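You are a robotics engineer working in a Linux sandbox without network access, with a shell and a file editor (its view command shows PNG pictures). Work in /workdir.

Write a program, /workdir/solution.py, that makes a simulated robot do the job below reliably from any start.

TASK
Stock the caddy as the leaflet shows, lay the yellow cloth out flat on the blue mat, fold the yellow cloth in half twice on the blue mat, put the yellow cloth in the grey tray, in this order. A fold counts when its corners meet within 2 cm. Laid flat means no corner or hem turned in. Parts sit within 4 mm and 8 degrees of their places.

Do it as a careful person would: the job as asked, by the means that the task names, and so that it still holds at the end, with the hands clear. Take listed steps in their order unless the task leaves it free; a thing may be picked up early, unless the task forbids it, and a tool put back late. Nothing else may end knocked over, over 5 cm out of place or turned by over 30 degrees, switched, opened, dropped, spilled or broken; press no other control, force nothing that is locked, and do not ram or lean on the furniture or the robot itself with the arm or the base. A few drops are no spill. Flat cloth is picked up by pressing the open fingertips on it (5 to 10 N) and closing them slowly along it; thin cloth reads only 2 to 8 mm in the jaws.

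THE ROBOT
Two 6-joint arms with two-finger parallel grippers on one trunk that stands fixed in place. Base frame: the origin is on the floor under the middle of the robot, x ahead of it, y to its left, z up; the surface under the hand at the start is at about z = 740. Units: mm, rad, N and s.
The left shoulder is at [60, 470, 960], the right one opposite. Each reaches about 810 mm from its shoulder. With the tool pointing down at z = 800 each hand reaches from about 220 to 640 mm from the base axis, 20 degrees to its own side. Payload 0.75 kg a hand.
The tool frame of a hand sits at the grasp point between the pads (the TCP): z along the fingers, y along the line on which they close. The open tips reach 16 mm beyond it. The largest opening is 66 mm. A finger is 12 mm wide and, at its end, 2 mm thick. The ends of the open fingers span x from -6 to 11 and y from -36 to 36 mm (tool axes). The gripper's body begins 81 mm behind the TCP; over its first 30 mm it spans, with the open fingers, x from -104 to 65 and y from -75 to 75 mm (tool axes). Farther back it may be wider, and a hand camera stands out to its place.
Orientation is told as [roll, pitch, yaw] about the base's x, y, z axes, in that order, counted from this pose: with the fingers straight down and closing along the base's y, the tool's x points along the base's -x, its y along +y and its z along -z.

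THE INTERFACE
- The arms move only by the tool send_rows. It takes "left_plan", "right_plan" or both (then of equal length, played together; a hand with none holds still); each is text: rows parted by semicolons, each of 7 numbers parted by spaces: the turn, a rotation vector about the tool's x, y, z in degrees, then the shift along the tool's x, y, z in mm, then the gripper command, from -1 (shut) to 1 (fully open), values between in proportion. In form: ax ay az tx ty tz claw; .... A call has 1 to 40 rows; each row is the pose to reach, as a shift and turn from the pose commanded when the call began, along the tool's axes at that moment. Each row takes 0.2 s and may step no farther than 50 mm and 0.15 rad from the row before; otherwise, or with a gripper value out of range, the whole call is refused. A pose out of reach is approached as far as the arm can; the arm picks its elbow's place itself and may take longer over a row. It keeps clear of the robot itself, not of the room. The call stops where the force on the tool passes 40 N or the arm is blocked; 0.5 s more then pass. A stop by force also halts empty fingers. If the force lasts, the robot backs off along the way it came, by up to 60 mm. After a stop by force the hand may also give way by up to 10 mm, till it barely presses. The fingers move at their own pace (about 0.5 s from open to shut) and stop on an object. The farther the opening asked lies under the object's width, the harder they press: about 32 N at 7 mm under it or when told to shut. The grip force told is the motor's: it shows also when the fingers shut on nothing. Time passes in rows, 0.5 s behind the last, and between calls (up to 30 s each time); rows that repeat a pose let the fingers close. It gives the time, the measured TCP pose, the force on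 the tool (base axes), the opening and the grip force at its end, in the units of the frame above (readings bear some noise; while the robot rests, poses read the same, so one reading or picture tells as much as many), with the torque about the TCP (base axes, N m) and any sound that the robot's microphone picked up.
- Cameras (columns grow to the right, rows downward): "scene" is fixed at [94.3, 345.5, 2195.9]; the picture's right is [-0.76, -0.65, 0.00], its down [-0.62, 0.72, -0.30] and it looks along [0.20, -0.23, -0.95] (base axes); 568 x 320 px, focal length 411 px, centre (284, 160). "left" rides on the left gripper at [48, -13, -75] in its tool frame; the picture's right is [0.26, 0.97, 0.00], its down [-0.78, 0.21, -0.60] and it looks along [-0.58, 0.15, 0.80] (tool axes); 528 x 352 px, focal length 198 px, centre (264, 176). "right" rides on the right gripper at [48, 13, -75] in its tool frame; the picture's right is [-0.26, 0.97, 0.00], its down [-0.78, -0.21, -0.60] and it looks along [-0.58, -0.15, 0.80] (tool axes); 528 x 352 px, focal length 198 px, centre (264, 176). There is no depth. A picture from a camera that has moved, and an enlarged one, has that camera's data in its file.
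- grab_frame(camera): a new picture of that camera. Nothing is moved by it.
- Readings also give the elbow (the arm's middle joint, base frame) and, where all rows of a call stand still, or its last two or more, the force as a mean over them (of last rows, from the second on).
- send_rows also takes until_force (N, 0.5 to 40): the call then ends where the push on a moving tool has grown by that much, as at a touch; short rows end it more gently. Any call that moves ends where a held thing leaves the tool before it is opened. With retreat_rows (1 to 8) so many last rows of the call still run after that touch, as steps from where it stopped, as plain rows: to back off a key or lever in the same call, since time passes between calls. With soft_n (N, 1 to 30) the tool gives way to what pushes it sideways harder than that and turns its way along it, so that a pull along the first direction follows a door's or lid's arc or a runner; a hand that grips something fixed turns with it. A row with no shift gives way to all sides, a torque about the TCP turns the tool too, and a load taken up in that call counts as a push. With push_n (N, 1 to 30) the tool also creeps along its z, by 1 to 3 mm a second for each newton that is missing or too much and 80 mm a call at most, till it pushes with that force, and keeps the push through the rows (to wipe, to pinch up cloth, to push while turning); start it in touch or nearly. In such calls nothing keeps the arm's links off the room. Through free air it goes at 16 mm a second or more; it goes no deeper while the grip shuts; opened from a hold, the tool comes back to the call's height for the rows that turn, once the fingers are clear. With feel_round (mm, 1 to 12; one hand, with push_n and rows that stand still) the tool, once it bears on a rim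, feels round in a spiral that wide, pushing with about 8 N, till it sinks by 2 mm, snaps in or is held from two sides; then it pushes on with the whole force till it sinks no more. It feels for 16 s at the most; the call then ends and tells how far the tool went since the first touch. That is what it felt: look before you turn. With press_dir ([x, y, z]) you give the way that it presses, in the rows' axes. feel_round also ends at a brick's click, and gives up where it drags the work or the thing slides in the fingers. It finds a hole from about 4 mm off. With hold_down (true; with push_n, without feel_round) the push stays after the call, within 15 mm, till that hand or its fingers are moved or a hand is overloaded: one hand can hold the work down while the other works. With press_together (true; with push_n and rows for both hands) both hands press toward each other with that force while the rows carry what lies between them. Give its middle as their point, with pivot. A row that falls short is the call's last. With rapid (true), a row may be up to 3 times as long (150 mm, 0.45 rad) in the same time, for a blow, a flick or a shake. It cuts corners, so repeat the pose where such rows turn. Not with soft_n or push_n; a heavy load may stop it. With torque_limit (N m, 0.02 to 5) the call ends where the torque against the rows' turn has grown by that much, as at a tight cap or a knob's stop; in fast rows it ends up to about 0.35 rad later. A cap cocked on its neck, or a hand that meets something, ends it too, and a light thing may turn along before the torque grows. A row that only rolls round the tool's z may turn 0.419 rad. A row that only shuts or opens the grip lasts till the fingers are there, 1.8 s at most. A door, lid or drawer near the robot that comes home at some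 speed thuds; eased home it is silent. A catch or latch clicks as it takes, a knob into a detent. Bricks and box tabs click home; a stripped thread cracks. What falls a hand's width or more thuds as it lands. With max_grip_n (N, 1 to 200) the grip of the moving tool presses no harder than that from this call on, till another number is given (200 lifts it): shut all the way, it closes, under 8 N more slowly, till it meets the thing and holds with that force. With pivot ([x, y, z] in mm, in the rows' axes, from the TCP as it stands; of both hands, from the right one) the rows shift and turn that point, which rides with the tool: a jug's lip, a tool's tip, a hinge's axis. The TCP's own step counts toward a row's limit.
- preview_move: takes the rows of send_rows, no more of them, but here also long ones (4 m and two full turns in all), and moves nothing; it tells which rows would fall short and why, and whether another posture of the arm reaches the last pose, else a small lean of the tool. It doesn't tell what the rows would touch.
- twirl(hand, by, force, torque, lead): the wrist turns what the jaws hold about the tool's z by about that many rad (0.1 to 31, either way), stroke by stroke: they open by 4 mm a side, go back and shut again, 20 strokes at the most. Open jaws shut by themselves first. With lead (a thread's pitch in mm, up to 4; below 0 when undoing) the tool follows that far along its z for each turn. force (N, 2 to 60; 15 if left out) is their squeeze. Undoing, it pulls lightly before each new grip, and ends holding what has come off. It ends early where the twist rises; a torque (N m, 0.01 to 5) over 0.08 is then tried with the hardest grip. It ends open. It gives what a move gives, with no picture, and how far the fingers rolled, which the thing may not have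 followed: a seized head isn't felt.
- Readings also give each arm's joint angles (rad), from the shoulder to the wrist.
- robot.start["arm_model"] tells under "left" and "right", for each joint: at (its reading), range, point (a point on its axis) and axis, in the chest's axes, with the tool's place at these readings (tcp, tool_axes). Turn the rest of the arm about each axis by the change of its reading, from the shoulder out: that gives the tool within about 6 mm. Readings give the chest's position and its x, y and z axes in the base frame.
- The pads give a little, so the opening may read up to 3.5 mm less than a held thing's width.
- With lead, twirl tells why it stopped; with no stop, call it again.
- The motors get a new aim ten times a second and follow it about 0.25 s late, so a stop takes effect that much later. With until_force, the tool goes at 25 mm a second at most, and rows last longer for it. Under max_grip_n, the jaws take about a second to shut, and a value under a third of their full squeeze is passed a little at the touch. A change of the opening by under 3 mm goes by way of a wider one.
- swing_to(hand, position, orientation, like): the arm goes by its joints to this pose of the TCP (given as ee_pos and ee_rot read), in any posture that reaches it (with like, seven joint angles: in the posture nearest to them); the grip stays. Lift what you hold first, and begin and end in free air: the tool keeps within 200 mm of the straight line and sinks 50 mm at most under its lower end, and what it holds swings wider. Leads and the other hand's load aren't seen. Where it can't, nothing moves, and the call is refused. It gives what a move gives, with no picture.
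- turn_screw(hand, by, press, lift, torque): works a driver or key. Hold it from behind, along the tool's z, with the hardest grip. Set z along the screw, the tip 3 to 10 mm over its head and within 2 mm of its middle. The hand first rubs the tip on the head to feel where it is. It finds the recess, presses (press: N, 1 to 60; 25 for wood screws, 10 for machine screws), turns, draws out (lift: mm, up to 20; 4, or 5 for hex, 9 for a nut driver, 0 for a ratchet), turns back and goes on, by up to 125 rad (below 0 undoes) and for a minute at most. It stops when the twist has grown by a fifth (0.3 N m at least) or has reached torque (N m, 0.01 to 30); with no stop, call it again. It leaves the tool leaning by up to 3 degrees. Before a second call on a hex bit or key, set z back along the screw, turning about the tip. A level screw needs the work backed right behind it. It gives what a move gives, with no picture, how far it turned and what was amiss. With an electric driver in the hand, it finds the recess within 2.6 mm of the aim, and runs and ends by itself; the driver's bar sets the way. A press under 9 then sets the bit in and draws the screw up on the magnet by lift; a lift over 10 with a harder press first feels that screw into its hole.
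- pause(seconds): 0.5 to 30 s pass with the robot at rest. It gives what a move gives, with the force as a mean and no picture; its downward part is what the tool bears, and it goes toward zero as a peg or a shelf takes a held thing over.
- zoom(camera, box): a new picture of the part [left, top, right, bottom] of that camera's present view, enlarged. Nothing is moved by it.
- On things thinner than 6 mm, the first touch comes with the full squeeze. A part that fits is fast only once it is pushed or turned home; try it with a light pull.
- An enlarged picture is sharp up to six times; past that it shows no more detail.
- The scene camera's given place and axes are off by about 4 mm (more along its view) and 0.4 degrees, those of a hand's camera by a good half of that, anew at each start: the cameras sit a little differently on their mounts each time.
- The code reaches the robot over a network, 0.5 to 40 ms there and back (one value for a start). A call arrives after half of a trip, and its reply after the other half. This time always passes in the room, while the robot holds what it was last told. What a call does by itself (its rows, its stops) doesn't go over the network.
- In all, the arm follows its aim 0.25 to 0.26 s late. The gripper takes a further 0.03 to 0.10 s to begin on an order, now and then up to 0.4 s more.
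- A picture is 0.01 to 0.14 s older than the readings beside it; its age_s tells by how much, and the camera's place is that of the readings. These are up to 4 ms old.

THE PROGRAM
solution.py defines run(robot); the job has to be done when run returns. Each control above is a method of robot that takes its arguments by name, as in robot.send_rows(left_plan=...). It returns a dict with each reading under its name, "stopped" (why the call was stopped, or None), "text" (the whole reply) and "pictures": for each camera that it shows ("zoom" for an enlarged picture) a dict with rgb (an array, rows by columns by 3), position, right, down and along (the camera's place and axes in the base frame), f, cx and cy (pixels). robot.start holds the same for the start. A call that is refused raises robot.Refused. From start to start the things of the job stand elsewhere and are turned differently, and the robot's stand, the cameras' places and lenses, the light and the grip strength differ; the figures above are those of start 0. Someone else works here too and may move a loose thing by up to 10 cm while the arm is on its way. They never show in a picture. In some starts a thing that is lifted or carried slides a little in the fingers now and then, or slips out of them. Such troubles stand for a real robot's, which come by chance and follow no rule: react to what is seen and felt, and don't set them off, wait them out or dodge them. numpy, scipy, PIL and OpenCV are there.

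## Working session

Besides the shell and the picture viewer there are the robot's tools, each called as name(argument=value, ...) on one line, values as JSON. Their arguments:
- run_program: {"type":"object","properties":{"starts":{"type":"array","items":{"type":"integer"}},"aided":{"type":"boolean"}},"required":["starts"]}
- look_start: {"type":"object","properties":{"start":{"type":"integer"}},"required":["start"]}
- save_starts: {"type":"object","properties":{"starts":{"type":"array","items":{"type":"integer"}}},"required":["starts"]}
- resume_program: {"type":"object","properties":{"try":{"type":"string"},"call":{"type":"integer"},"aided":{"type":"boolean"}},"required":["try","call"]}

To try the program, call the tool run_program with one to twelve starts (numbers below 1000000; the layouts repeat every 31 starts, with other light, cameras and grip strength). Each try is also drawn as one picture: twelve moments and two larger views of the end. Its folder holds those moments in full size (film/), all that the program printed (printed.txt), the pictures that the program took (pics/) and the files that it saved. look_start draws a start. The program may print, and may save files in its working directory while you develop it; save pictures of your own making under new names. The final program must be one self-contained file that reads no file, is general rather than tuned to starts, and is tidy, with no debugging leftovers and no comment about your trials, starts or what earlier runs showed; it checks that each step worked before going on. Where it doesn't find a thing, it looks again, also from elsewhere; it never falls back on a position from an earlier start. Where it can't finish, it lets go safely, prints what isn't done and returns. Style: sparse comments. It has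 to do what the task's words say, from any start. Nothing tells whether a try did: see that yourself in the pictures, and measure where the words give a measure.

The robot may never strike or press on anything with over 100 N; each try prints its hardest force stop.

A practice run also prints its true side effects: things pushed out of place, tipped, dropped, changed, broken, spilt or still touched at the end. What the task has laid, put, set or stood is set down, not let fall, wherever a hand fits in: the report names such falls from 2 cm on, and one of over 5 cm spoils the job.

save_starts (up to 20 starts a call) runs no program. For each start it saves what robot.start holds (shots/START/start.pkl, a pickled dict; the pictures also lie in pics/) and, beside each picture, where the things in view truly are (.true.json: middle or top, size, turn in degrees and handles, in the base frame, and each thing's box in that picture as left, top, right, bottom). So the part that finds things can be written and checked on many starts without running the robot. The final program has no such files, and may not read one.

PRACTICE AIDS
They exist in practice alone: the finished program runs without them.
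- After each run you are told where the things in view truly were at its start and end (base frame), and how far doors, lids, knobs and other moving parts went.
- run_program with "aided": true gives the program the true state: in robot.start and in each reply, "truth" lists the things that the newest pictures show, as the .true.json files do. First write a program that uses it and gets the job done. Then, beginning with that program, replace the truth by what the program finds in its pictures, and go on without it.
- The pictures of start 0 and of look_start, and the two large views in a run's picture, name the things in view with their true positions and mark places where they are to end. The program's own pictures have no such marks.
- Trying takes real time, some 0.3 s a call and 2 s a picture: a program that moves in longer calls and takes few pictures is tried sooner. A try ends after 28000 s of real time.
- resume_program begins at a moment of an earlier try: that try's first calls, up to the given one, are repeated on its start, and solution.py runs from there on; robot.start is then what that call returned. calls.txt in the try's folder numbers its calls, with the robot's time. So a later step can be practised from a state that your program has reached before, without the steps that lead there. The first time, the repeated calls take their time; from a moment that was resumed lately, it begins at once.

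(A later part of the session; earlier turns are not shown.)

```bash
cd /workdir && wc -l src/*.py
```

```text
  395 src/cloth.py
  362 src/core.py
   27 src/core0.py
   20 src/exp1.py
   18 src/exp2.py
    6 src/exp3.py
   17 src/exp4.py
   16 src/exp5.py
   10 src/exp6.py
   33 src/expl.py
  113 src/job.py
   70 src/logger.py
  212 src/stock.py
  505 src/vision.py
 1804 total
```

```bash
cd /workdir && cat src/core.py
```

```text
"""Stock the cleaning caddy, then spread, fold and tray the yellow cloth."""
import functools
import itertools

import cv2
import numpy as np
from scipy.optimize import least_squares
from scipy.spatial import cKDTree
from scipy.spatial.transform import Rotation

HANDS = ('left', 'right')
UP = np.array([0., 0., 1.])
TABLE = 740.
MAT_TOP = TABLE + 2
OPEN = 66.
TIP = 16.


class Failed(Exception):
    pass


# ---------------------------------------------------------------- geometry

def norm(v):
    return np.linalg.norm(v, axis=-1)


def unit(v):
    v = np.asarray(v, float)
    return v / (norm(v)[..., None] + 1e-12)


def at(xy, z):
    return np.array([xy[0], xy[1], z], float)


def heading(v):
    return np.arctan2(v[1], v[0])


def toward(angle):
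    return np.array([np.cos(angle), np.sin(angle)])


def perp(v):
    return np.array([-v[1], v[0]])


def wrap(angle, period=2 * np.pi):
    return (angle + period / 2) % period - period / 2


def rot(x, y=None, z=None):
    return cv2.Rodrigues(np.array(x if y is None else [x, y, z], float))[0]


def rotvec(R):
    return Rotation.from_matrix(R).as_rotvec()


def pose(p=(0, 0, 0), R=np.eye(3)):
    T = np.eye(4)
    T[:3, :3], T[:3, 3] = R, p
    return T


def nudge(x):
    return pose(x[:3], rot(x[3:6]))


def inv(T):
    return pose(-T[:3, :3].T @ T[:3, 3], T[:3, :3].T)


def apply(T, X):
    return np.asarray(X, float) @ T[:3, :3].T + T[:3, 3]


def shifted(T, d):
    return pose(T[:3, 3] + d, T[:3, :3])


def drawn_back(T, distance):
    return shifted(T, -distance * T[:3, 2])


def blend(A, B, t):
    turn = rotvec(A[:3, :3].T @ B[:3, :3])
    return pose(A[:3, 3] + t * (B[:3, 3] - A[:3, 3]), A[:3, :3] @ rot(t * turn))


def resampled(poses, count):
    places = np.arange(1, count) * (len(poses) - 1) / count
    return [blend(poses[int(t)], poses[int(t) + 1], t % 1) for t in places] + poses[-1:]


def leaning(p, yaw, lean):
    """Tool at p, its jaws closing level and across yaw, its fingers leaning toward yaw."""
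    return pose(p, rot(0, 0, yaw) @ rot(0, -lean, 0) @ DOWN)


def tips(T):
    return T[:3, 3] + TIP * T[:3, 2]


def camera_pose(picture):
    axes = np.array([picture['right'], picture['down'], picture['along']]).T
    return pose(picture['position'], Rotation.from_matrix(axes).as_matrix())


# ---------------------------------------------------------------- arms

UPPER = np.array([59.55, 0., 300.])
FORE = 300.
WRIST = 199.8
FLANGE = np.array([[0., 0., 1.], [0., 1., 0.], [-1., 0., 0.]])
DOWN = np.diag([-1., 1., -1.])
REACH = 590.
FRICTION = np.array([.002, .011, .008, .001, .003, .001])


def block(low, high, counts):
    """Points through a solid between two rectangles, each given as (z, x0, x1, y0, y1)."""
    u, v, w = (g.ravel() for g in np.meshgrid(*[np.linspace(0, 1, n) for n in counts]))
    z, x0, x1, y0, y1 = np.outer(low, 1 - w) + np.outer(high, w)
    return np.c_[x0 + u * (x1 - x0), y0 + v * (y1 - y0), z]


@functools.lru_cache(None)
def hand_shape(side, gap):
    """Convex pieces of a hand in its tool frame; the first two are the fingers' ends."""
    g, cam = gap / 2, -13 if side == 'left' else 13
    end = block((TIP, -6, 6, g, g + 2), (-45, -29, 29, g + 5, g + 27), (4, 2, 7))
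    root = block((-45, -29, 29, g + 5, g + 27), (-72, -24, 24, g + 5, g + 28), (4, 2, 3))
    return [end, end * [1, -1, 1], root, root * [1, -1, 1],
            block((-72, -22, 22, -75, 75), (-97, -22, 22, -75, 75), (4, 11, 2)),
            block((-73, 22, 66, cam - 11, cam + 11), (-96, 22, 66, cam - 11, cam + 11), (4, 3, 2)),
            block((-103, -105, -28, -24, 24), (-148, -105, -28, -24, 24), (6, 4, 3)),
            block((-97, -30, 30, -28, 28), (-225, -30, 30, -32, 32), (3, 3, 6))]


class Arm:
    """Kinematics of one arm, as its motors read it and as it truly stands."""

    def __init__(self, side, model, chest):
        self.side = side
        self.shoulder = np.array(model['point'][1]) + np.round(chest)
        self.limits = np.delete(np.array(model['range']), 2, 0)
        self.error = np.zeros(21)
        self.mount = None
        self.read = self.aim = self.goal = None
        self.gap = self.opening = OPEN
        self.way = np.zeros(6)
        self.trim = np.zeros(6)

    def elbow(self, q):
        return self.shoulder + rot(0, 0, q[0]) @ rot(0, q[1], 0) @ UPPER

    def forward(self, q):
        R = rot(0, 0, q[0]) @ rot(0, q[1], 0)
        p = self.shoulder + R @ UPPER
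        R = R @ rot(0, q[2] - np.pi / 2, 0) @ rot(q[3], 0, 0)
        p = p + R[:, 0] * FORE
        R = R @ rot(0, q[4], 0) @ rot(q[5], 0, 0)
        return pose(p + R[:, 0] * WRIST, R @ FLANGE)

    def joints(self, T):
        w = T[:3, 3] - WRIST * T[:3, 2] - self.shoulder
        upper = norm(UPPER)
        d = np.clip(norm(w), 50, upper + FORE - 1)
        slope = np.arctan2(norm(w[:2]), w[2])
        a = slope - np.arccos((upper ** 2 + d * d - FORE ** 2) / (2 * upper * d))
        b = slope + np.arccos((FORE ** 2 + d * d - upper ** 2) / (2 * FORE * d))
        a -= np.arctan2(UPPER[0], UPPER[2])
        M = (rot(0, 0, heading(w)) @ rot(0, b - np.pi / 2, 0)).T @ T[:3, :3] @ FLANGE.T
        return np.array([heading(w), a, b - a, np.arctan2(M[1, 0], -M[2, 0]),
                         np.arccos(np.clip(M[0, 0], -1, 1)), np.arctan2(M[0, 1], M[0, 2])])

    def reaches(self, T, spare=0.):
        q = self.joints(T)
        return (norm(T[:3, 3] - WRIST * T[:3, 2] - self.shoulder) < REACH + 3 - spare
                and q[4] > .15 and abs(q[3]) < 1.9
                and (q > self.limits[:, 0] + .15).all() and (q < self.limits[:, 1] - .15).all())

    def true_pose(self, q, error=None):
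        e = self.error if error is None else error
        base = pose(self.shoulder) @ nudge(e[6:12]) @ pose(-self.shoulder)
        bend = e[12:15] * np.sin([q[1] + .2, q[1] + q[2], q[1] + q[2] + q[4]])
        return base @ self.forward(q + e[:6] + [0, bend[0], bend[1], 0, bend[2], 0])

    def camera_on_tool(self, error=None):
        e = self.error if error is None else error
        return self.mount @ nudge(e[15:21])

    def joints_for(self, T):
        guess = T
        for _ in range(4):
            q = self.joints(guess)
            guess = self.forward(q) @ inv(self.true_pose(q)) @ T
        return self.joints(guess)

    @property
    def q(self):
        return self.joints(self.read)

    @property
    def tool(self):
        return self.true_pose(self.q)

    def shape(self, T, gap, links=4):
        """Convex pieces of the hand and of so many links behind it, in the base frame."""
        q = self.joints(T)
        pieces = [apply(T, piece) for piece in hand_shape(self.side, round(gap))]
        chain = [T[:3, 3] - WRIST * T[:3, 2], self.elbow(q),
                 self.shoulder + rot(0, 0, q[0]) @ rot(0, q[1], 0) @ (UPPER * UP),
                 self.shoulder, at(self.shoulder, TABLE + 60)]
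        for a, b, r in zip(chain, chain[1:], (32, 45, 35, 75)[:links]):
            along, across = unit(b - a), at(perp(toward(q[0])), 0)
            frame = pose(a, np.c_[np.cross(across, along), across, along])
            pieces.append(apply(frame, block((-20, -r, r, -r - 14, r + 14),
                                             (norm(b - a) + 20, -r, r, -r - 14, r + 14), (2, 3, 7))))
        return pieces

    def lead(self, q, way):
        """How far the motors must aim past q to beat gravity and friction."""
        out = np.sin(q[1] + .2)
        sag = np.array([0, -.007 - .016 * out, -.008 * np.sin(q[1] + q[2]), 0, 0, 0])
        return sag + way * FRICTION * [1, .5 + out, 1, 1, 1, 1] + self.trim

    def bearing(self, p):
        return heading(np.asarray(p)[:2] - self.shoulder[:2])

    def pointing(self, p, yaw=None, lean=0., length=WRIST):
        """Tool at p, fingers down, leaning outward by at least `lean` and as far as reach needs."""
        b = self.bearing(p)
        R = rot(0, 0, b if yaw is None else yaw) @ DOWN
        axis = at(-perp(toward(b)), 0)
        while lean < 1.2 and norm(p - length * (rot(lean * axis) @ R)[:, 2] - self.shoulder) > REACH:
            lean += .01
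        return pose(p, rot(lean * axis) @ R)

    def tips_at(self, p, yaw=None, lean=0.):
        """As pointing, for the point between the fingertips."""
        T = self.pointing(p, yaw, lean, WRIST + TIP)
        return shifted(T, -TIP * T[:3, 2])

    def route(self, A, B):
        """A straight way from A to B on which the wrist stays within its range."""
        qa, qb = self.joints(A), self.joints(B)
        n = int(max(norm(B[:3, 3] - A[:3, 3]) / 40, abs(qb - qa).max() / .22)) + 1
        return [self.within_reach(pose(blend(A, B, t)[:3, 3], self.forward(qa + t * (qb - qa))[:3, :3]))
                for t in np.arange(1, n) / n] + [B]

    def within_reach(self, T):
        w = T[:3, 3] - WRIST * T[:3, 2] - self.shoulder
        return shifted(T, -unit(w * [1, 1, 0]) * max(0, norm(w) - REACH))


class Body:
    """The robot's controls in terms of true tool poses."""

    def __init__(self, robot):
        self.robot = robot
        start = robot.start
        self.arms = {h: Arm(h, start['arm_model'][h], start['chest position']) for h in HANDS}
        self.left, self.right = self.arms['left'], self.arms['right']
        self.take(start)
        for arm in self.arms.values():
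            arm.aim = arm.goal = arm.read
            arm.mount = inv(arm.read) @ camera_pose(start['pictures'][arm.side])

    def take(self, reply):
        self.reply = reply
        for h, arm in self.arms.items():
            R = Rotation.from_euler('xyz', reply[h + '_ee_rot']).as_matrix() @ DOWN
            arm.read = pose(reply[h + '_ee_pos'], R)
            arm.gap = reply[h + '_finger_gap']
            arm.force = np.array(reply.get(h + '_mean force', reply[h + '_contact_force']))

    def swing(self, arm, T):
        q = arm.joints_for(T)
        arm.way = np.sign(q - arm.q)
        arm.trim[:] = 0
        aim = arm.forward(q + arm.lead(q, arm.way))
        sign = -1 if arm.side == 'left' else 1
        self.take(self.robot.swing_to(
            hand=arm.side, position=aim[:3, 3].tolist(),
            orientation=Rotation.from_matrix(aim[:3, :3] @ DOWN).as_euler('xyz').tolist(),
            like=np.insert(q * [sign, 1, 1, sign, 1, sign], 2, 0).tolist()))
        arm.aim, arm.goal = aim, T

    def play(self, rows, **options):
        """rows: for each arm a list of (aimed pose, opening). True if all of them ran."""
        count = len(next(iter(rows.values())))
        for first in range(0, count, 40):
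            plans = {}
            for arm, steps in rows.items():
                lines = []
                for T, opening in steps[first:first + 40]:
                    D = inv(arm.aim) @ T
                    numbers = [*np.degrees(rotvec(D[:3, :3])), *D[:3, 3], 2 * opening / OPEN - 1]
                    lines.append(' '.join('%.3f' % v for v in numbers))
                plans[arm.side + '_plan'] = '; '.join(lines)
            self.take(self.robot.send_rows(**plans, **options))
            for arm, steps in rows.items():
                arm.aim, arm.opening = steps[first:first + 40][-1]
            if self.reply['stopped'] or 'out of reach' in self.reply['text']:
                for arm in rows:
                    arm.aim, arm.goal = arm.read, arm.tool
                return False
        return True

    def follow(self, paths, speed=150., opening=None, rest=0, **options):
        """Lead the arms together through their lists of poses."""
        count = max(len(path) for path in paths.values())
        paths = {arm: resampled([arm.goal, *path], count) for arm, path in paths.items()}
        rows = {arm: [] for arm in paths}
        last = {arm: (arm.goal, arm.q) for arm in paths}
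        for k in range(count):
            moves = [inv(last[arm][0]) @ path[k] for arm, path in paths.items()]
            n = max(max(norm(D[:3, 3]) / (.2 * speed), norm(rotvec(D[:3, :3])) / .12) for D in moves)
            n = max(1, int(np.ceil(n)))
            for arm, path in paths.items():
                begin, before = last[arm]
                for i in range(1, n + 1):
                    q = arm.joints_for(blend(begin, path[k], i / n))
                    arm.way = np.clip(arm.way + (q - before) / .003, -1, 1)
                    rows[arm].append(arm.forward(q + arm.lead(q, arm.way)))
                    before = q
                last[arm] = path[k], before
        rows = self.within_limits(rows)
        for arm, aims in rows.items():
            arm.goal = paths[arm][-1]
            rows[arm] = [(T, arm.opening if opening is None else opening) for T in aims + aims[-1:] * rest]
        return self.play(rows, **options)

    @staticmethod
    def within_limits(rows):
        fine = {arm: [arm.aim] for arm in rows}
        for aims in zip(*rows.values()):
            steps = [inv(fine[arm][-1]) @ T for arm, T in zip(rows, aims)]
            n = 1 + int(max(max(norm(D[:3, 3]) / 49, norm(rotvec(D[:3, :3])) / .145) for D in steps))
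            for arm, T in zip(rows, aims):
                begin = fine[arm][-1]
                fine[arm] += [blend(begin, T, i / n) for i in range(1, n + 1)]
        return {arm: aims[1:] for arm, aims in fine.items()}

    def move(self, arm, *poses, **options):
        return self.follow({arm: poses}, **options)

    def correct(self, *arms, share=1.):
        """From now on, make up for what these arms, free in the air, miss their goals by."""
        for arm in arms:
            arm.trim = np.clip(arm.trim + share * (arm.joints_for(arm.goal) - arm.q), -.04, .04)

    def jaws(self, arms, opening, steps=1, sink=0.):
        """Open or shut in even steps; rows that also move the hand keep an even pace."""
        shares = np.arange(1, steps + 1) / steps
        return self.play({arm: [(shifted(arm.aim, -sink * t * UP), arm.opening + t * (opening - arm.opening))
                                for t in [*shares, 1]] for arm in arms})
```

```bash
cd /workdir && cat src/cloth.py
```

```text
# ---------------------------------------------------------------- the cloth

SIDE = 280.
DIAGONALS = np.array([[1., 1.], [-1., 1.], [-1., -1.], [1., -1.]])


def turned(points, angle):
    return np.asarray(points, float) @ rot(0, 0, angle)[:2, :2].T


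def plan_view(view, middle, half):
    """The bench points of a millimetre grid, and where the view shows them."""
    steps = np.arange(-half, half)
    xy = np.stack(np.meshgrid(steps, steps), -1) + np.round(middle)
    return xy, view.project(np.dstack([xy, np.full(xy.shape[:2], MAT_TOP + 3)]))


class Shape:
    """The cloth's outline on the bench, anticlockwise, a point each millimetre."""

    def __init__(self, view, middle, half):
        xy, uv = plan_view(view, middle, half)
        classes, self.origin = view.read(view.classes, uv), xy[0, 0]
        self.rgb = view.read(view.rgb, uv)  # DEV
        mask = cv2.morphologyEx(np.uint8(classes == YELLOW), cv2.MORPH_CLOSE, np.ones((3, 3), np.uint8))
        contours = cv2.findContours(mask, cv2.RETR_EXTERNAL, cv2.CHAIN_APPROX_NONE)[0]
        contour = max(contours, key=cv2.contourArea, default=None)
        self.area = 0 if contour is None else cv2.contourArea(contour)
        self.whole = False
        if self.area < 5000:
            return
        self.mask = cv2.fillPoly(0 * mask, [contour], 1)
        u, v = contour[::-1, 0].T
        unseen = cv2.dilate(np.pad(np.uint8(classes == 0)[1:-1, 1:-1], 1, constant_values=1), np.ones((7, 7), np.uint8))
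        self.whole = unseen[v, u].sum() < 4
        points = np.mean([np.roll(np.c_[u, v], k, 0) for k in range(-2, 3)], 0) + self.origin
        run = np.r_[0, np.cumsum(norm(np.diff(points, axis=0)))]
        self.points = np.array([np.interp(np.arange(run[-1]), run, c) for c in points.T]).T
        middle, _, angle = cv2.minAreaRect(np.float32(self.points))
        self.middle, self.angle = np.array(middle), wrap(np.radians(angle), np.pi / 2)
        self.ends = (self.points @ turned(DIAGONALS, self.angle).T).argmax(0)
        self.quad = self.points[self.ends]
        self.sides = norm(np.roll(self.quad, -1, 0) - self.quad)

    def point(self, i):
        return self.points[np.asarray(i) % len(self.points)]

    def covers(self, xy):
        u, v = np.moveaxis(np.clip(np.int32(xy - self.origin), 0, len(self.mask) - 1), -1, 0)
        return self.mask[v, u] > 0

    def inward(self, i):
        return perp(unit(self.point(i + 22) - self.point(i - 22)))

    def angles(self, span):
        """The inner angle at each point in degrees, between the points that far before and after it."""
        after, before = (np.roll(self.points, k, 0) - self.points for k in (-span, span))
        return np.degrees(heading(before.T) - heading(after.T)) % 360

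    def vertices(self):
        angles = (self.angles(12) + self.angles(25)) / 2
        least = np.min([np.roll(angles, k) for k in range(-15, 16)], 0)
        return np.flatnonzero((angles == least) & (angles < 145))

    def is_flat(self):
        return (self.area > (.97 * SIDE) ** 2 and self.sides.min() > .94 * SIDE
                and self.angles(14)[self.ends].max() < 116)

    def hem_likeness(self, i, j):
        """How much the outline from i on to j looks like one whole hem between two corners."""
        chord = self.point(j) - self.point(i)
        between = self.point(np.arange(i, j if j > i else j + len(self.points))) - self.point(i)
        bulge = (between @ -perp(unit(chord))).max()
        short = SIDE - 8 - norm(chord)
        angles = self.angles(25)[[i, j]]
        corners = .3 + .7 * np.exp(-((angles - 90) / np.where(angles > 90, 22, 45)) ** 2)
        return np.exp(-(short / (45 if short > 0 else 18)) ** 2 - (bulge / 30) ** 2) * corners.prod()


class Grip:
    """Where and how wide the fingertips take a point of the outline."""

    def __init__(self, shape, i, extra=0.):
        angle = shape.angles(25)[i % len(shape.points)]
        self.shape, self.inward = shape, shape.inward(i)
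        self.xy = shape.point(i) + (np.interp(angle, [45, 80, 105, 130], [19, 12, 12, 16]) + extra) * self.inward
        self.opening = min(OPEN, np.interp(angle, [100, 130], [38, 58]) + 2 * extra)


class Handler(Worker):
    """Pinches, carries and lays cloth."""

    def __init__(self, body, world):
        super().__init__(body, world)
        self.arms = [body.left, body.right]

    def travel_both(self, poses, **options):
        for arm in poses:
            arm.trim *= .5
        ways = {arm: self.way_to(arm, T) for arm, T in poses.items()}
        return self.body.follow(ways, **{'speed': 230., **options})

    def see(self, middle=None, half=290):
        """The cloth's shape, with both arms out of the scene camera's way."""
        middle = self.world.mat.xy if middle is None else middle
        for turn, wider in ((.1, 0), (.6, 120), (-.5, 300), (1.1, 420)):
            aside = {arm: arm.shoulder[:2] + 300 * toward(np.sign(arm.shoulder[1]) * turn) for arm in self.arms}
            self.travel_both({arm: arm.pointing(at(xy, HIGH - 40)) for arm, xy in aside.items()})
            view = self.world.zoom('scene', at(middle, TABLE) + ring(12) * (half + wider))
            shape = Shape(view, middle, half + wider)
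            show(self, shape)  # DEV
            if shape.whole:
                return shape
        if shape.area < 5000:
            raise Failed('the yellow cloth was not found')
        return shape

    @staticmethod
    def apart(poses, gap):
        a, b = (np.vstack(arm.shape(T, gap, 1)) for arm, T in poses.items())
        return cKDTree(a).query(b, distance_upper_bound=60)[0].min()

    def pinch_options(self, arm, grip):
        """Poses with both fingertips on the bench that close across the grip, cheapest first."""
        options, bearing = [], arm.bearing(grip.xy)
        for spin, lean in itertools.product(np.arange(-2.2, 2.21, .2), np.arange(-.8, .81, .1)):
            off = abs(wrap(bearing + spin - heading(grip.inward), np.pi))
            T = leaning(at(grip.xy, self.world.ground(grip.xy)), bearing + spin, lean)
            options.append((shifted(drawn_back(T, TIP), 6 * abs(np.sin(lean)) * UP),
                            4 * off + 14 * off ** 2 + abs(spin) + 3 * abs(lean) + 10 * lean ** 2))
        options.sort(key=lambda o: o[1])
        return list(itertools.islice(((T, cost) for T, cost in options if arm.reaches(T) and arm.joints(T)[4] > .4
                                      and self.room(arm, T, grip.opening) > 5), 50))

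    def plan_pinch(self, grips):
        """The cheapest way to take the grips, as {arm: (grip, pose)}, with the hands clear of each other."""
        choices = []
        for arms in itertools.permutations(self.arms, len(grips)):
            options = [self.pinch_options(arm, grip) for arm, grip in zip(arms, grips)]
            choices += [(sum(cost for _, cost in c), arms, c) for c in itertools.product(*options)]
        for cost, arms, choice in sorted(choices, key=lambda c: c[0])[:1500]:
            poses = {arm: T for arm, (T, _) in zip(arms, choice)}
            if len(poses) == 1 or self.apart(poses, 40) > 22:
                note('plan', cost, [(a.side, g.xy.round().tolist(), int(np.degrees(wrap(heading(poses[a][:, 1]) - heading(perp(g.inward)), np.pi))), int(np.degrees(np.arccos(-poses[a][2, 2] * .99999))), int(g.opening)) for a, g in zip(arms, grips)])
                return {arm: (grips[arms.index(arm)], poses[arm]) for arm in self.arms if arm in arms}
        return None

    def unmoved(self, arm, grip):
        """Whether the hand's camera shows the cloth where the scene camera did."""
        view = self.world.look(arm.side)
        xy, uv = plan_view(view, grip.xy, 70)
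        classes = view.read(view.classes, uv)
        wrong = np.uint8(np.where(grip.shape.covers(xy), classes & GROUND > 0, classes == YELLOW))
        note('unmoved', cv2.distanceTransform(wrong, cv2.DIST_L2, 3).max())
        return cv2.distanceTransform(np.pad(wrong, 1), cv2.DIST_L2, 3).max() < 8

    def pinch(self, plan, checked=True):
        """Press the open fingertips on the cloth and close them slowly. True if every hand caught it."""
        body, opening = self.body, max(grip.opening for grip, _ in plan.values())

        def above(height):
            return {arm: [drawn_back(T, height) if height > 0 else shifted(T, height * UP)] for arm, (_, T) in plan.items()}

        self.travel_both({arm: way[0] for arm, way in above(55).items()}, opening=OPEN)
        if checked and not all(self.unmoved(arm, grip) for arm, (grip, _) in plan.items()):
            return False
        body.follow(above(28), speed=80, opening=opening)
        body.correct(*plan)
        body.follow(above(-2.5), speed=60, rest=1)
        for arm in plan: note('press', arm.side, tips(arm.tool) - tips(plan[arm][1]), arm.force)  # DEV
        body.jaws(plan, 0, 8, sink=.5)
        body.follow(above(22), speed=80)
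        note('pinched', [arm.gap for arm in plan])
        if not self.holding(plan):
            body.follow(above(6), speed=80)
            self.release(plan)
            return False
        return True

    @staticmethod
    def holding(arms):
        return all(arm.gap > .5 for arm in arms)

    def release(self, arms):
        self.body.jaws(arms, 40, 3, sink=-1.)
        self.body.follow({arm: [drawn_back(arm.goal, 50)] for arm in arms}, speed=110)

    def steer(self, paths, turn):
        """Poses along the fingertips' paths that turn by `turn` in all and lean as reach and room need."""
        def posed(p, attitude):
            R = rot(*attitude[1:], 0) @ rot(0, 0, attitude[0]) @ DOWN
            return drawn_back(pose(p, R), TIP)

        def strain(arm, attitude):
            T = posed(paths[arm][k], attitude)
            q, others = arm.joints(T), {**poses, arm: T}
            excess = [(norm(drawn_back(T, WRIST)[:3, 3] - arm.shoulder) - REACH + 8) / 2, 20 * (.5 - q[4]),
                      20 * (q[4] - 1.9), 20 * (abs(q[3]) - 1.3), 20 * (abs(q[5]) - 2.6), (22 - self.room(arm, T, 20)) / 3,
                      (35 - self.apart(others, 20)) / 4 if len(paths) > 1 else 0]
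            return (np.square(np.maximum(excess, 0)).sum() + 3 * (attitude[0] - wanted[arm]) ** 2
                    + 4 * norm(attitude[1:]) ** 2 + 8 * norm(attitude - before[arm]) ** 2)

        attitudes, ways = {}, {arm: [] for arm in paths}
        for arm in paths:
            lean = unit(np.cross(-UP, arm.goal[:3, 2])) * np.arccos(np.clip(-arm.goal[2, 2], -1, 1))
            attitudes[arm] = np.array([heading(rot(-lean) @ arm.goal[:3, 1]) - np.pi / 2, *lean[:2]])
        wanted, count = {arm: a[0] for arm, a in attitudes.items()}, len(next(iter(paths.values())))
        for k in range(count):
            before, wanted = dict(attitudes), {arm: yaw + turn / count for arm, yaw in wanted.items()}
            poses = {arm: posed(paths[arm][k], attitudes[arm]) for arm in paths}
            for step, arm in itertools.product((.24, .16, .1, .06, .03), paths):
                attitudes[arm] = min(attitudes[arm] + step * np.r_[np.zeros((1, 3)), np.eye(3), -np.eye(3)],
                                     key=lambda attitude: strain(arm, attitude))
                poses[arm] = posed(paths[arm][k], attitudes[arm])
            for arm in paths:
                ways[arm].append(arm.within_reach(poses[arm]))
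        note('steer room', [int(min(self.room(a, T, 20) for T in w)) for a, w in ways.items()], 'apart', min(self.apart(dict(zip(ways, Ts)), 20) for Ts in zip(*ways.values())) if len(ways) > 1 else '', 'short', [int(max(norm(tips(T) - p) for T, p in zip(w, paths[a]))) for a, w in ways.items()], 'end', [np.degrees(a - [wanted[arm], 0, 0]).astype(int).tolist() for arm, a in attitudes.items()])
        return ways

    def lead(self, paths, turn=0., **options):
        """Lead the fingertips through these points. False if the cloth got away."""
        done = self.body.follow(self.steer(paths, turn), **options)
        if not done: note('STOPPED', self.body.reply['stopped'], self.body.reply['text'][:150])  # DEV
        return done and self.holding(paths)

    def hoist(self, goals, turn):
        """Raise the cloth, and turn it as it goes, till the fingertips are at their goals."""
        now = {arm: tips(arm.goal) for arm in goals}
        begin, end = np.mean(list(now.values()), 0), np.mean(list(goals.values()), 0)
        shares = np.arange(1, 8) / 7
        return self.lead({arm: [begin + (end - begin) * [t ** 2, t ** 2, min(1, 1.25 * t)]
                                + rot(0, 0, turn * t ** 1.5) @ (p - begin) for t in shares]
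                          for arm, p in now.items()}, turn, speed=200, rest=1)

    def stretch(self, most):
        """Part the hands until the cloth between them is taut; how far apart they then are."""
        left, right = (tips(arm.goal) for arm in self.arms)
        middle, along, span, lags = (left + right) / 2, unit(left - right), norm(left - right), []
        while span < most and self.holding(self.arms):
            span = min(span + 14, most)
            self.lead({arm: [middle + s * along * span / 2] for arm, s in zip(self.arms, (1, -1))}, speed=60)
            lags.append(span - norm(np.subtract(*(tips(arm.tool) for arm in self.arms))))
            if lags[-1] > min(*lags, 2) + 9:
                break
        note('stretch', span, np.array(lags))
        return norm(np.subtract(*(tips(arm.tool) for arm in self.arms))) - 5

    def lay(self, ends, way, length, drag=50., floor=MAT_TOP):
        """Trail the hanging cloth along `way`, sinking till the fingertips lie at their ends."""
        track = [(-length - drag, length + 15), (-length + 15, length - 35), (-.6 * length, .63 * length),
                 (-.45 * length, .46 * length), (-.3 * length, .3 * length), (-.12 * length, .11 * length), (0, 8)]
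        return self.lead({arm: [at(end + s * way, floor + z) for s, z in track] for arm, end in ends.items()}, speed=140)

    def put_down(self, arms):
        """Bring whatever the hands still hold down to the mat, and let go."""
        middle = self.world.mat.xy
        for arm in sorted(arms, key=lambda a: a.gap):
            p = tips(arm.goal)
            if p[2] > MAT_TOP + 30:
                note('PUT DOWN', arm.side, arm.gap)
                if self.holding([arm]) and not (len(arms) > 1 and all(a.opening == 0 and a.gap > .5 for a in arms)):
                    way = unit(arm.shoulder[:2] * [0, 1] - middle * [0, 1] + [-300, 0]) * [-1, .4]
                    self.hoist({arm: at(middle - 110 * way, MAT_TOP + 390)}, 0) and self.lay({arm: middle + 170 * way}, way, 330)
                self.release([arm])
                self.travel(arm, arm.pointing(at(arm.shoulder[:2] + [300, 0], HIGH)))
        if any(arm.opening == 0 for arm in arms):
            self.release([arm for arm in arms if arm.opening == 0])


class Folder(Handler):
    def __init__(self, body, world):
        super().__init__(body, world)
        self.centre, self.angle = self.place_for(SIDE)
        self.held, self.misses = [], 0

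    def place_for(self, span):
        """The middle and turn of the best place for cloth of this width: on the mat, near, clear of the caddy."""
        world, mat = self.world, self.world.mat

        def cost(place):
            middle, angle = place
            X = outline(np.array([SIDE, span]) / 2, 45)[0] @ rot(0, 0, angle).T + at(middle, MAT_TOP + 25)
            over = mat.distance(apply(inv(mat.pose), X * [1, 1, 0])).max()
            near = world.caddy.distance(apply(inv(world.caddy.pose), X)).min()
            return ((3 if span <= SIDE else .2) * max(0, over + 14) + max(0, 90 - near) ** 2 / 50
                    + .3 * middle[0] + .2 * abs(middle[1]) + 60 * abs(angle))

        steps = np.arange(-100, 61, 10)
        return min(((mat.xy + [x, y], a) for x in steps[5:] for y in steps for a in np.arange(-.2, .21, .1)), key=cost)

    def trail(self, plan):
        """Lift the cloth by one point and lay it out on the mat behind that point."""
        (arm,), length = plan, 1.33 * SIDE
        way = unit([.45, -1]) if arm is self.body.right else unit([1, .25])
        end = self.centre + way * (length - 135 if arm is self.body.right else 185)
        turn = np.clip(wrap(heading(-way) - heading(plan[arm][0].inward)), -1.5, 1.5)
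        if self.hoist({arm: at(end - way * (length + 30), MAT_TOP + length + 30)}, turn):
            self.lay({arm: end}, way, length, 30)
        self.held = [end]

    def spread(self, plan, most):
        """Lift the cloth by two points, draw it taut and lay it on the mat toward the robot."""
        chord = np.subtract(*(grip.xy for grip, _ in plan.values()))
        centre, angle = self.place_for(max(SIDE, min(most, norm(chord) + 40)))
        way, along = -toward(angle), perp(toward(angle))
        top = at(centre - way * 110, MAT_TOP + SIDE + 50)
        if self.hoist(dict.fromkeys(plan, top), wrap(heading(along) - heading(chord))):
            span = self.stretch(most)
            length = np.interp(span, [150, 250, 370], [SIDE + 30, SIDE - 5, .78 * SIDE])
            ends = {arm: centre + way * (SIDE / 2 - 32) + s * along * span / 2 for arm, s in zip(self.arms, (1, -1))}
            self.held = list(ends.values())
            if self.holding(plan):
                self.lay(ends, way, length)

    def pairs(self, shape, doubt):
        """Pairs of outline points worth lifting, the most promising first, and whether they look like a hem."""
        rated = []
        for i, j in itertools.permutations(shape.vertices(), 2):
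            fresh = np.prod([.7 if any(norm(shape.point(k) - p) < 60 for p in self.held) else 1 for k in (i, j)])
            hem, span = shape.hem_likeness(i, j), norm(shape.point(i) - shape.point(j))
            if shape.area > .38 * SIDE ** 2 and not doubt:
                rated.append((hem * fresh, i, j, True))
            if i < j and span > 150:
                rated.append((.12 * span / 400 * (fresh if len(self.held) > 1 else 1) ** .3, i, j, False))
        note('pairs', [(round(r[0], 2), int(norm(shape.point(r[1]) - shape.point(r[2]))), r[3]) for r in sorted(rated, reverse=True)[:3]])
        return [r[1:] for r in sorted(rated, reverse=True)[:5]]

    def lies_well(self, shape):
        mat = self.world.mat
        over = mat.distance(apply(inv(mat.pose), np.c_[shape.quad, np.zeros(4)])).max()
        note('lies', over, np.degrees(shape.angle - self.angle), shape.sides, shape.angles(14)[shape.ends], shape.middle - self.centre)
        return over < 8 and abs(shape.angle) < .4

    def flatten(self):
        best, stuck = 0, 0
        for _ in range(20):
            shape = self.see() if self.held else self.see(self.world.mat.xy + [100, -200], 380)
            if self.lies_well(shape) and shape.is_flat():
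                return shape
            stuck = 0 if shape.area > 1.08 * best or shape.area > .75 * SIDE ** 2 else stuck + (not self.misses)
            best = max(best, shape.area) if stuck < 3 else 0
            extra, plan = min(5 * self.misses, 12), None
            for i, j, hem in self.pairs(shape, stuck == 2)[self.misses // 2:] if stuck < 3 else []:
                plan = self.plan_pinch([Grip(shape, i, extra), Grip(shape, j, extra)])
                if plan:
                    break
            else:
                merit = norm(shape.points - shape.middle) - shape.angles(25)
                for i in np.roll(sorted(shape.vertices(), key=lambda k: -merit[k]), -(self.misses // 2)):
                    plan = plan or self.plan_pinch([Grip(shape, i, extra + 3)])
            if not plan:
                raise Failed('the hands cannot get at the cloth')
            if not self.pinch(plan, checked=not self.misses):
                self.misses += 1
                continue
            self.misses = 0
            if len(plan) == 1:
                self.trail(plan)
            else:
                self.spread(plan, SIDE - 8 if hem and shape.area > .7 * SIDE ** 2 else 1.35 * SIDE)
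            self.put_down(plan)
        raise Failed('the cloth could not be laid flat')

    def fold(self, shape, moves, extra, short):
        """Lay two corners of the outline on two others. False if they were not caught."""
        grips = [Grip(shape, shape.ends[a], extra) for a, _ in moves]
        plan = self.plan_pinch(grips)
        if not plan or not self.pinch(plan):
            return False
        paths = {}
        for arm, (grip, _) in plan.items():
            goal = Grip(shape, shape.ends[moves[grips.index(grip)][1]], extra).xy
            goal = goal - short * unit(goal - grip.xy)
            paths[arm] = [at(grip.xy + t * (goal - grip.xy), MAT_TOP + 12 + .38 * norm(goal - grip.xy) * np.sin(np.pi * t))
                          for t in np.arange(1, 11) / 10]
        self.lead(paths, speed=110, rest=1)
        for arm in plan: note('fold end', tips(arm.tool) - paths[arm][-1])  # DEV
        self.put_down(plan)
        return True

    def into_tray(self, shape, corner, extra):
        arm, tray = self.body.right, self.world.tray
        grip = Grip(shape, shape.ends[corner], extra)
        options = self.pinch_options(arm, grip)
        if not options or not self.pinch({arm: (grip, options[0][0])}):
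            return False
        way = unit(max(turned(DIAGONALS, tray.yaw), key=lambda d: -d @ grip.inward))
        length = (shape.points @ grip.inward).max() - grip.xy @ grip.inward
        end = tray.xy + way * norm(grip.xy - shape.middle)
        if self.hoist({arm: at(end - way * (length + 10), TABLE + length + 60)}, wrap(heading(-way) - heading(grip.inward))):
            self.lay({arm: end}, way, length, 10, TABLE + 6)
        self.put_down([arm])
        return True
```

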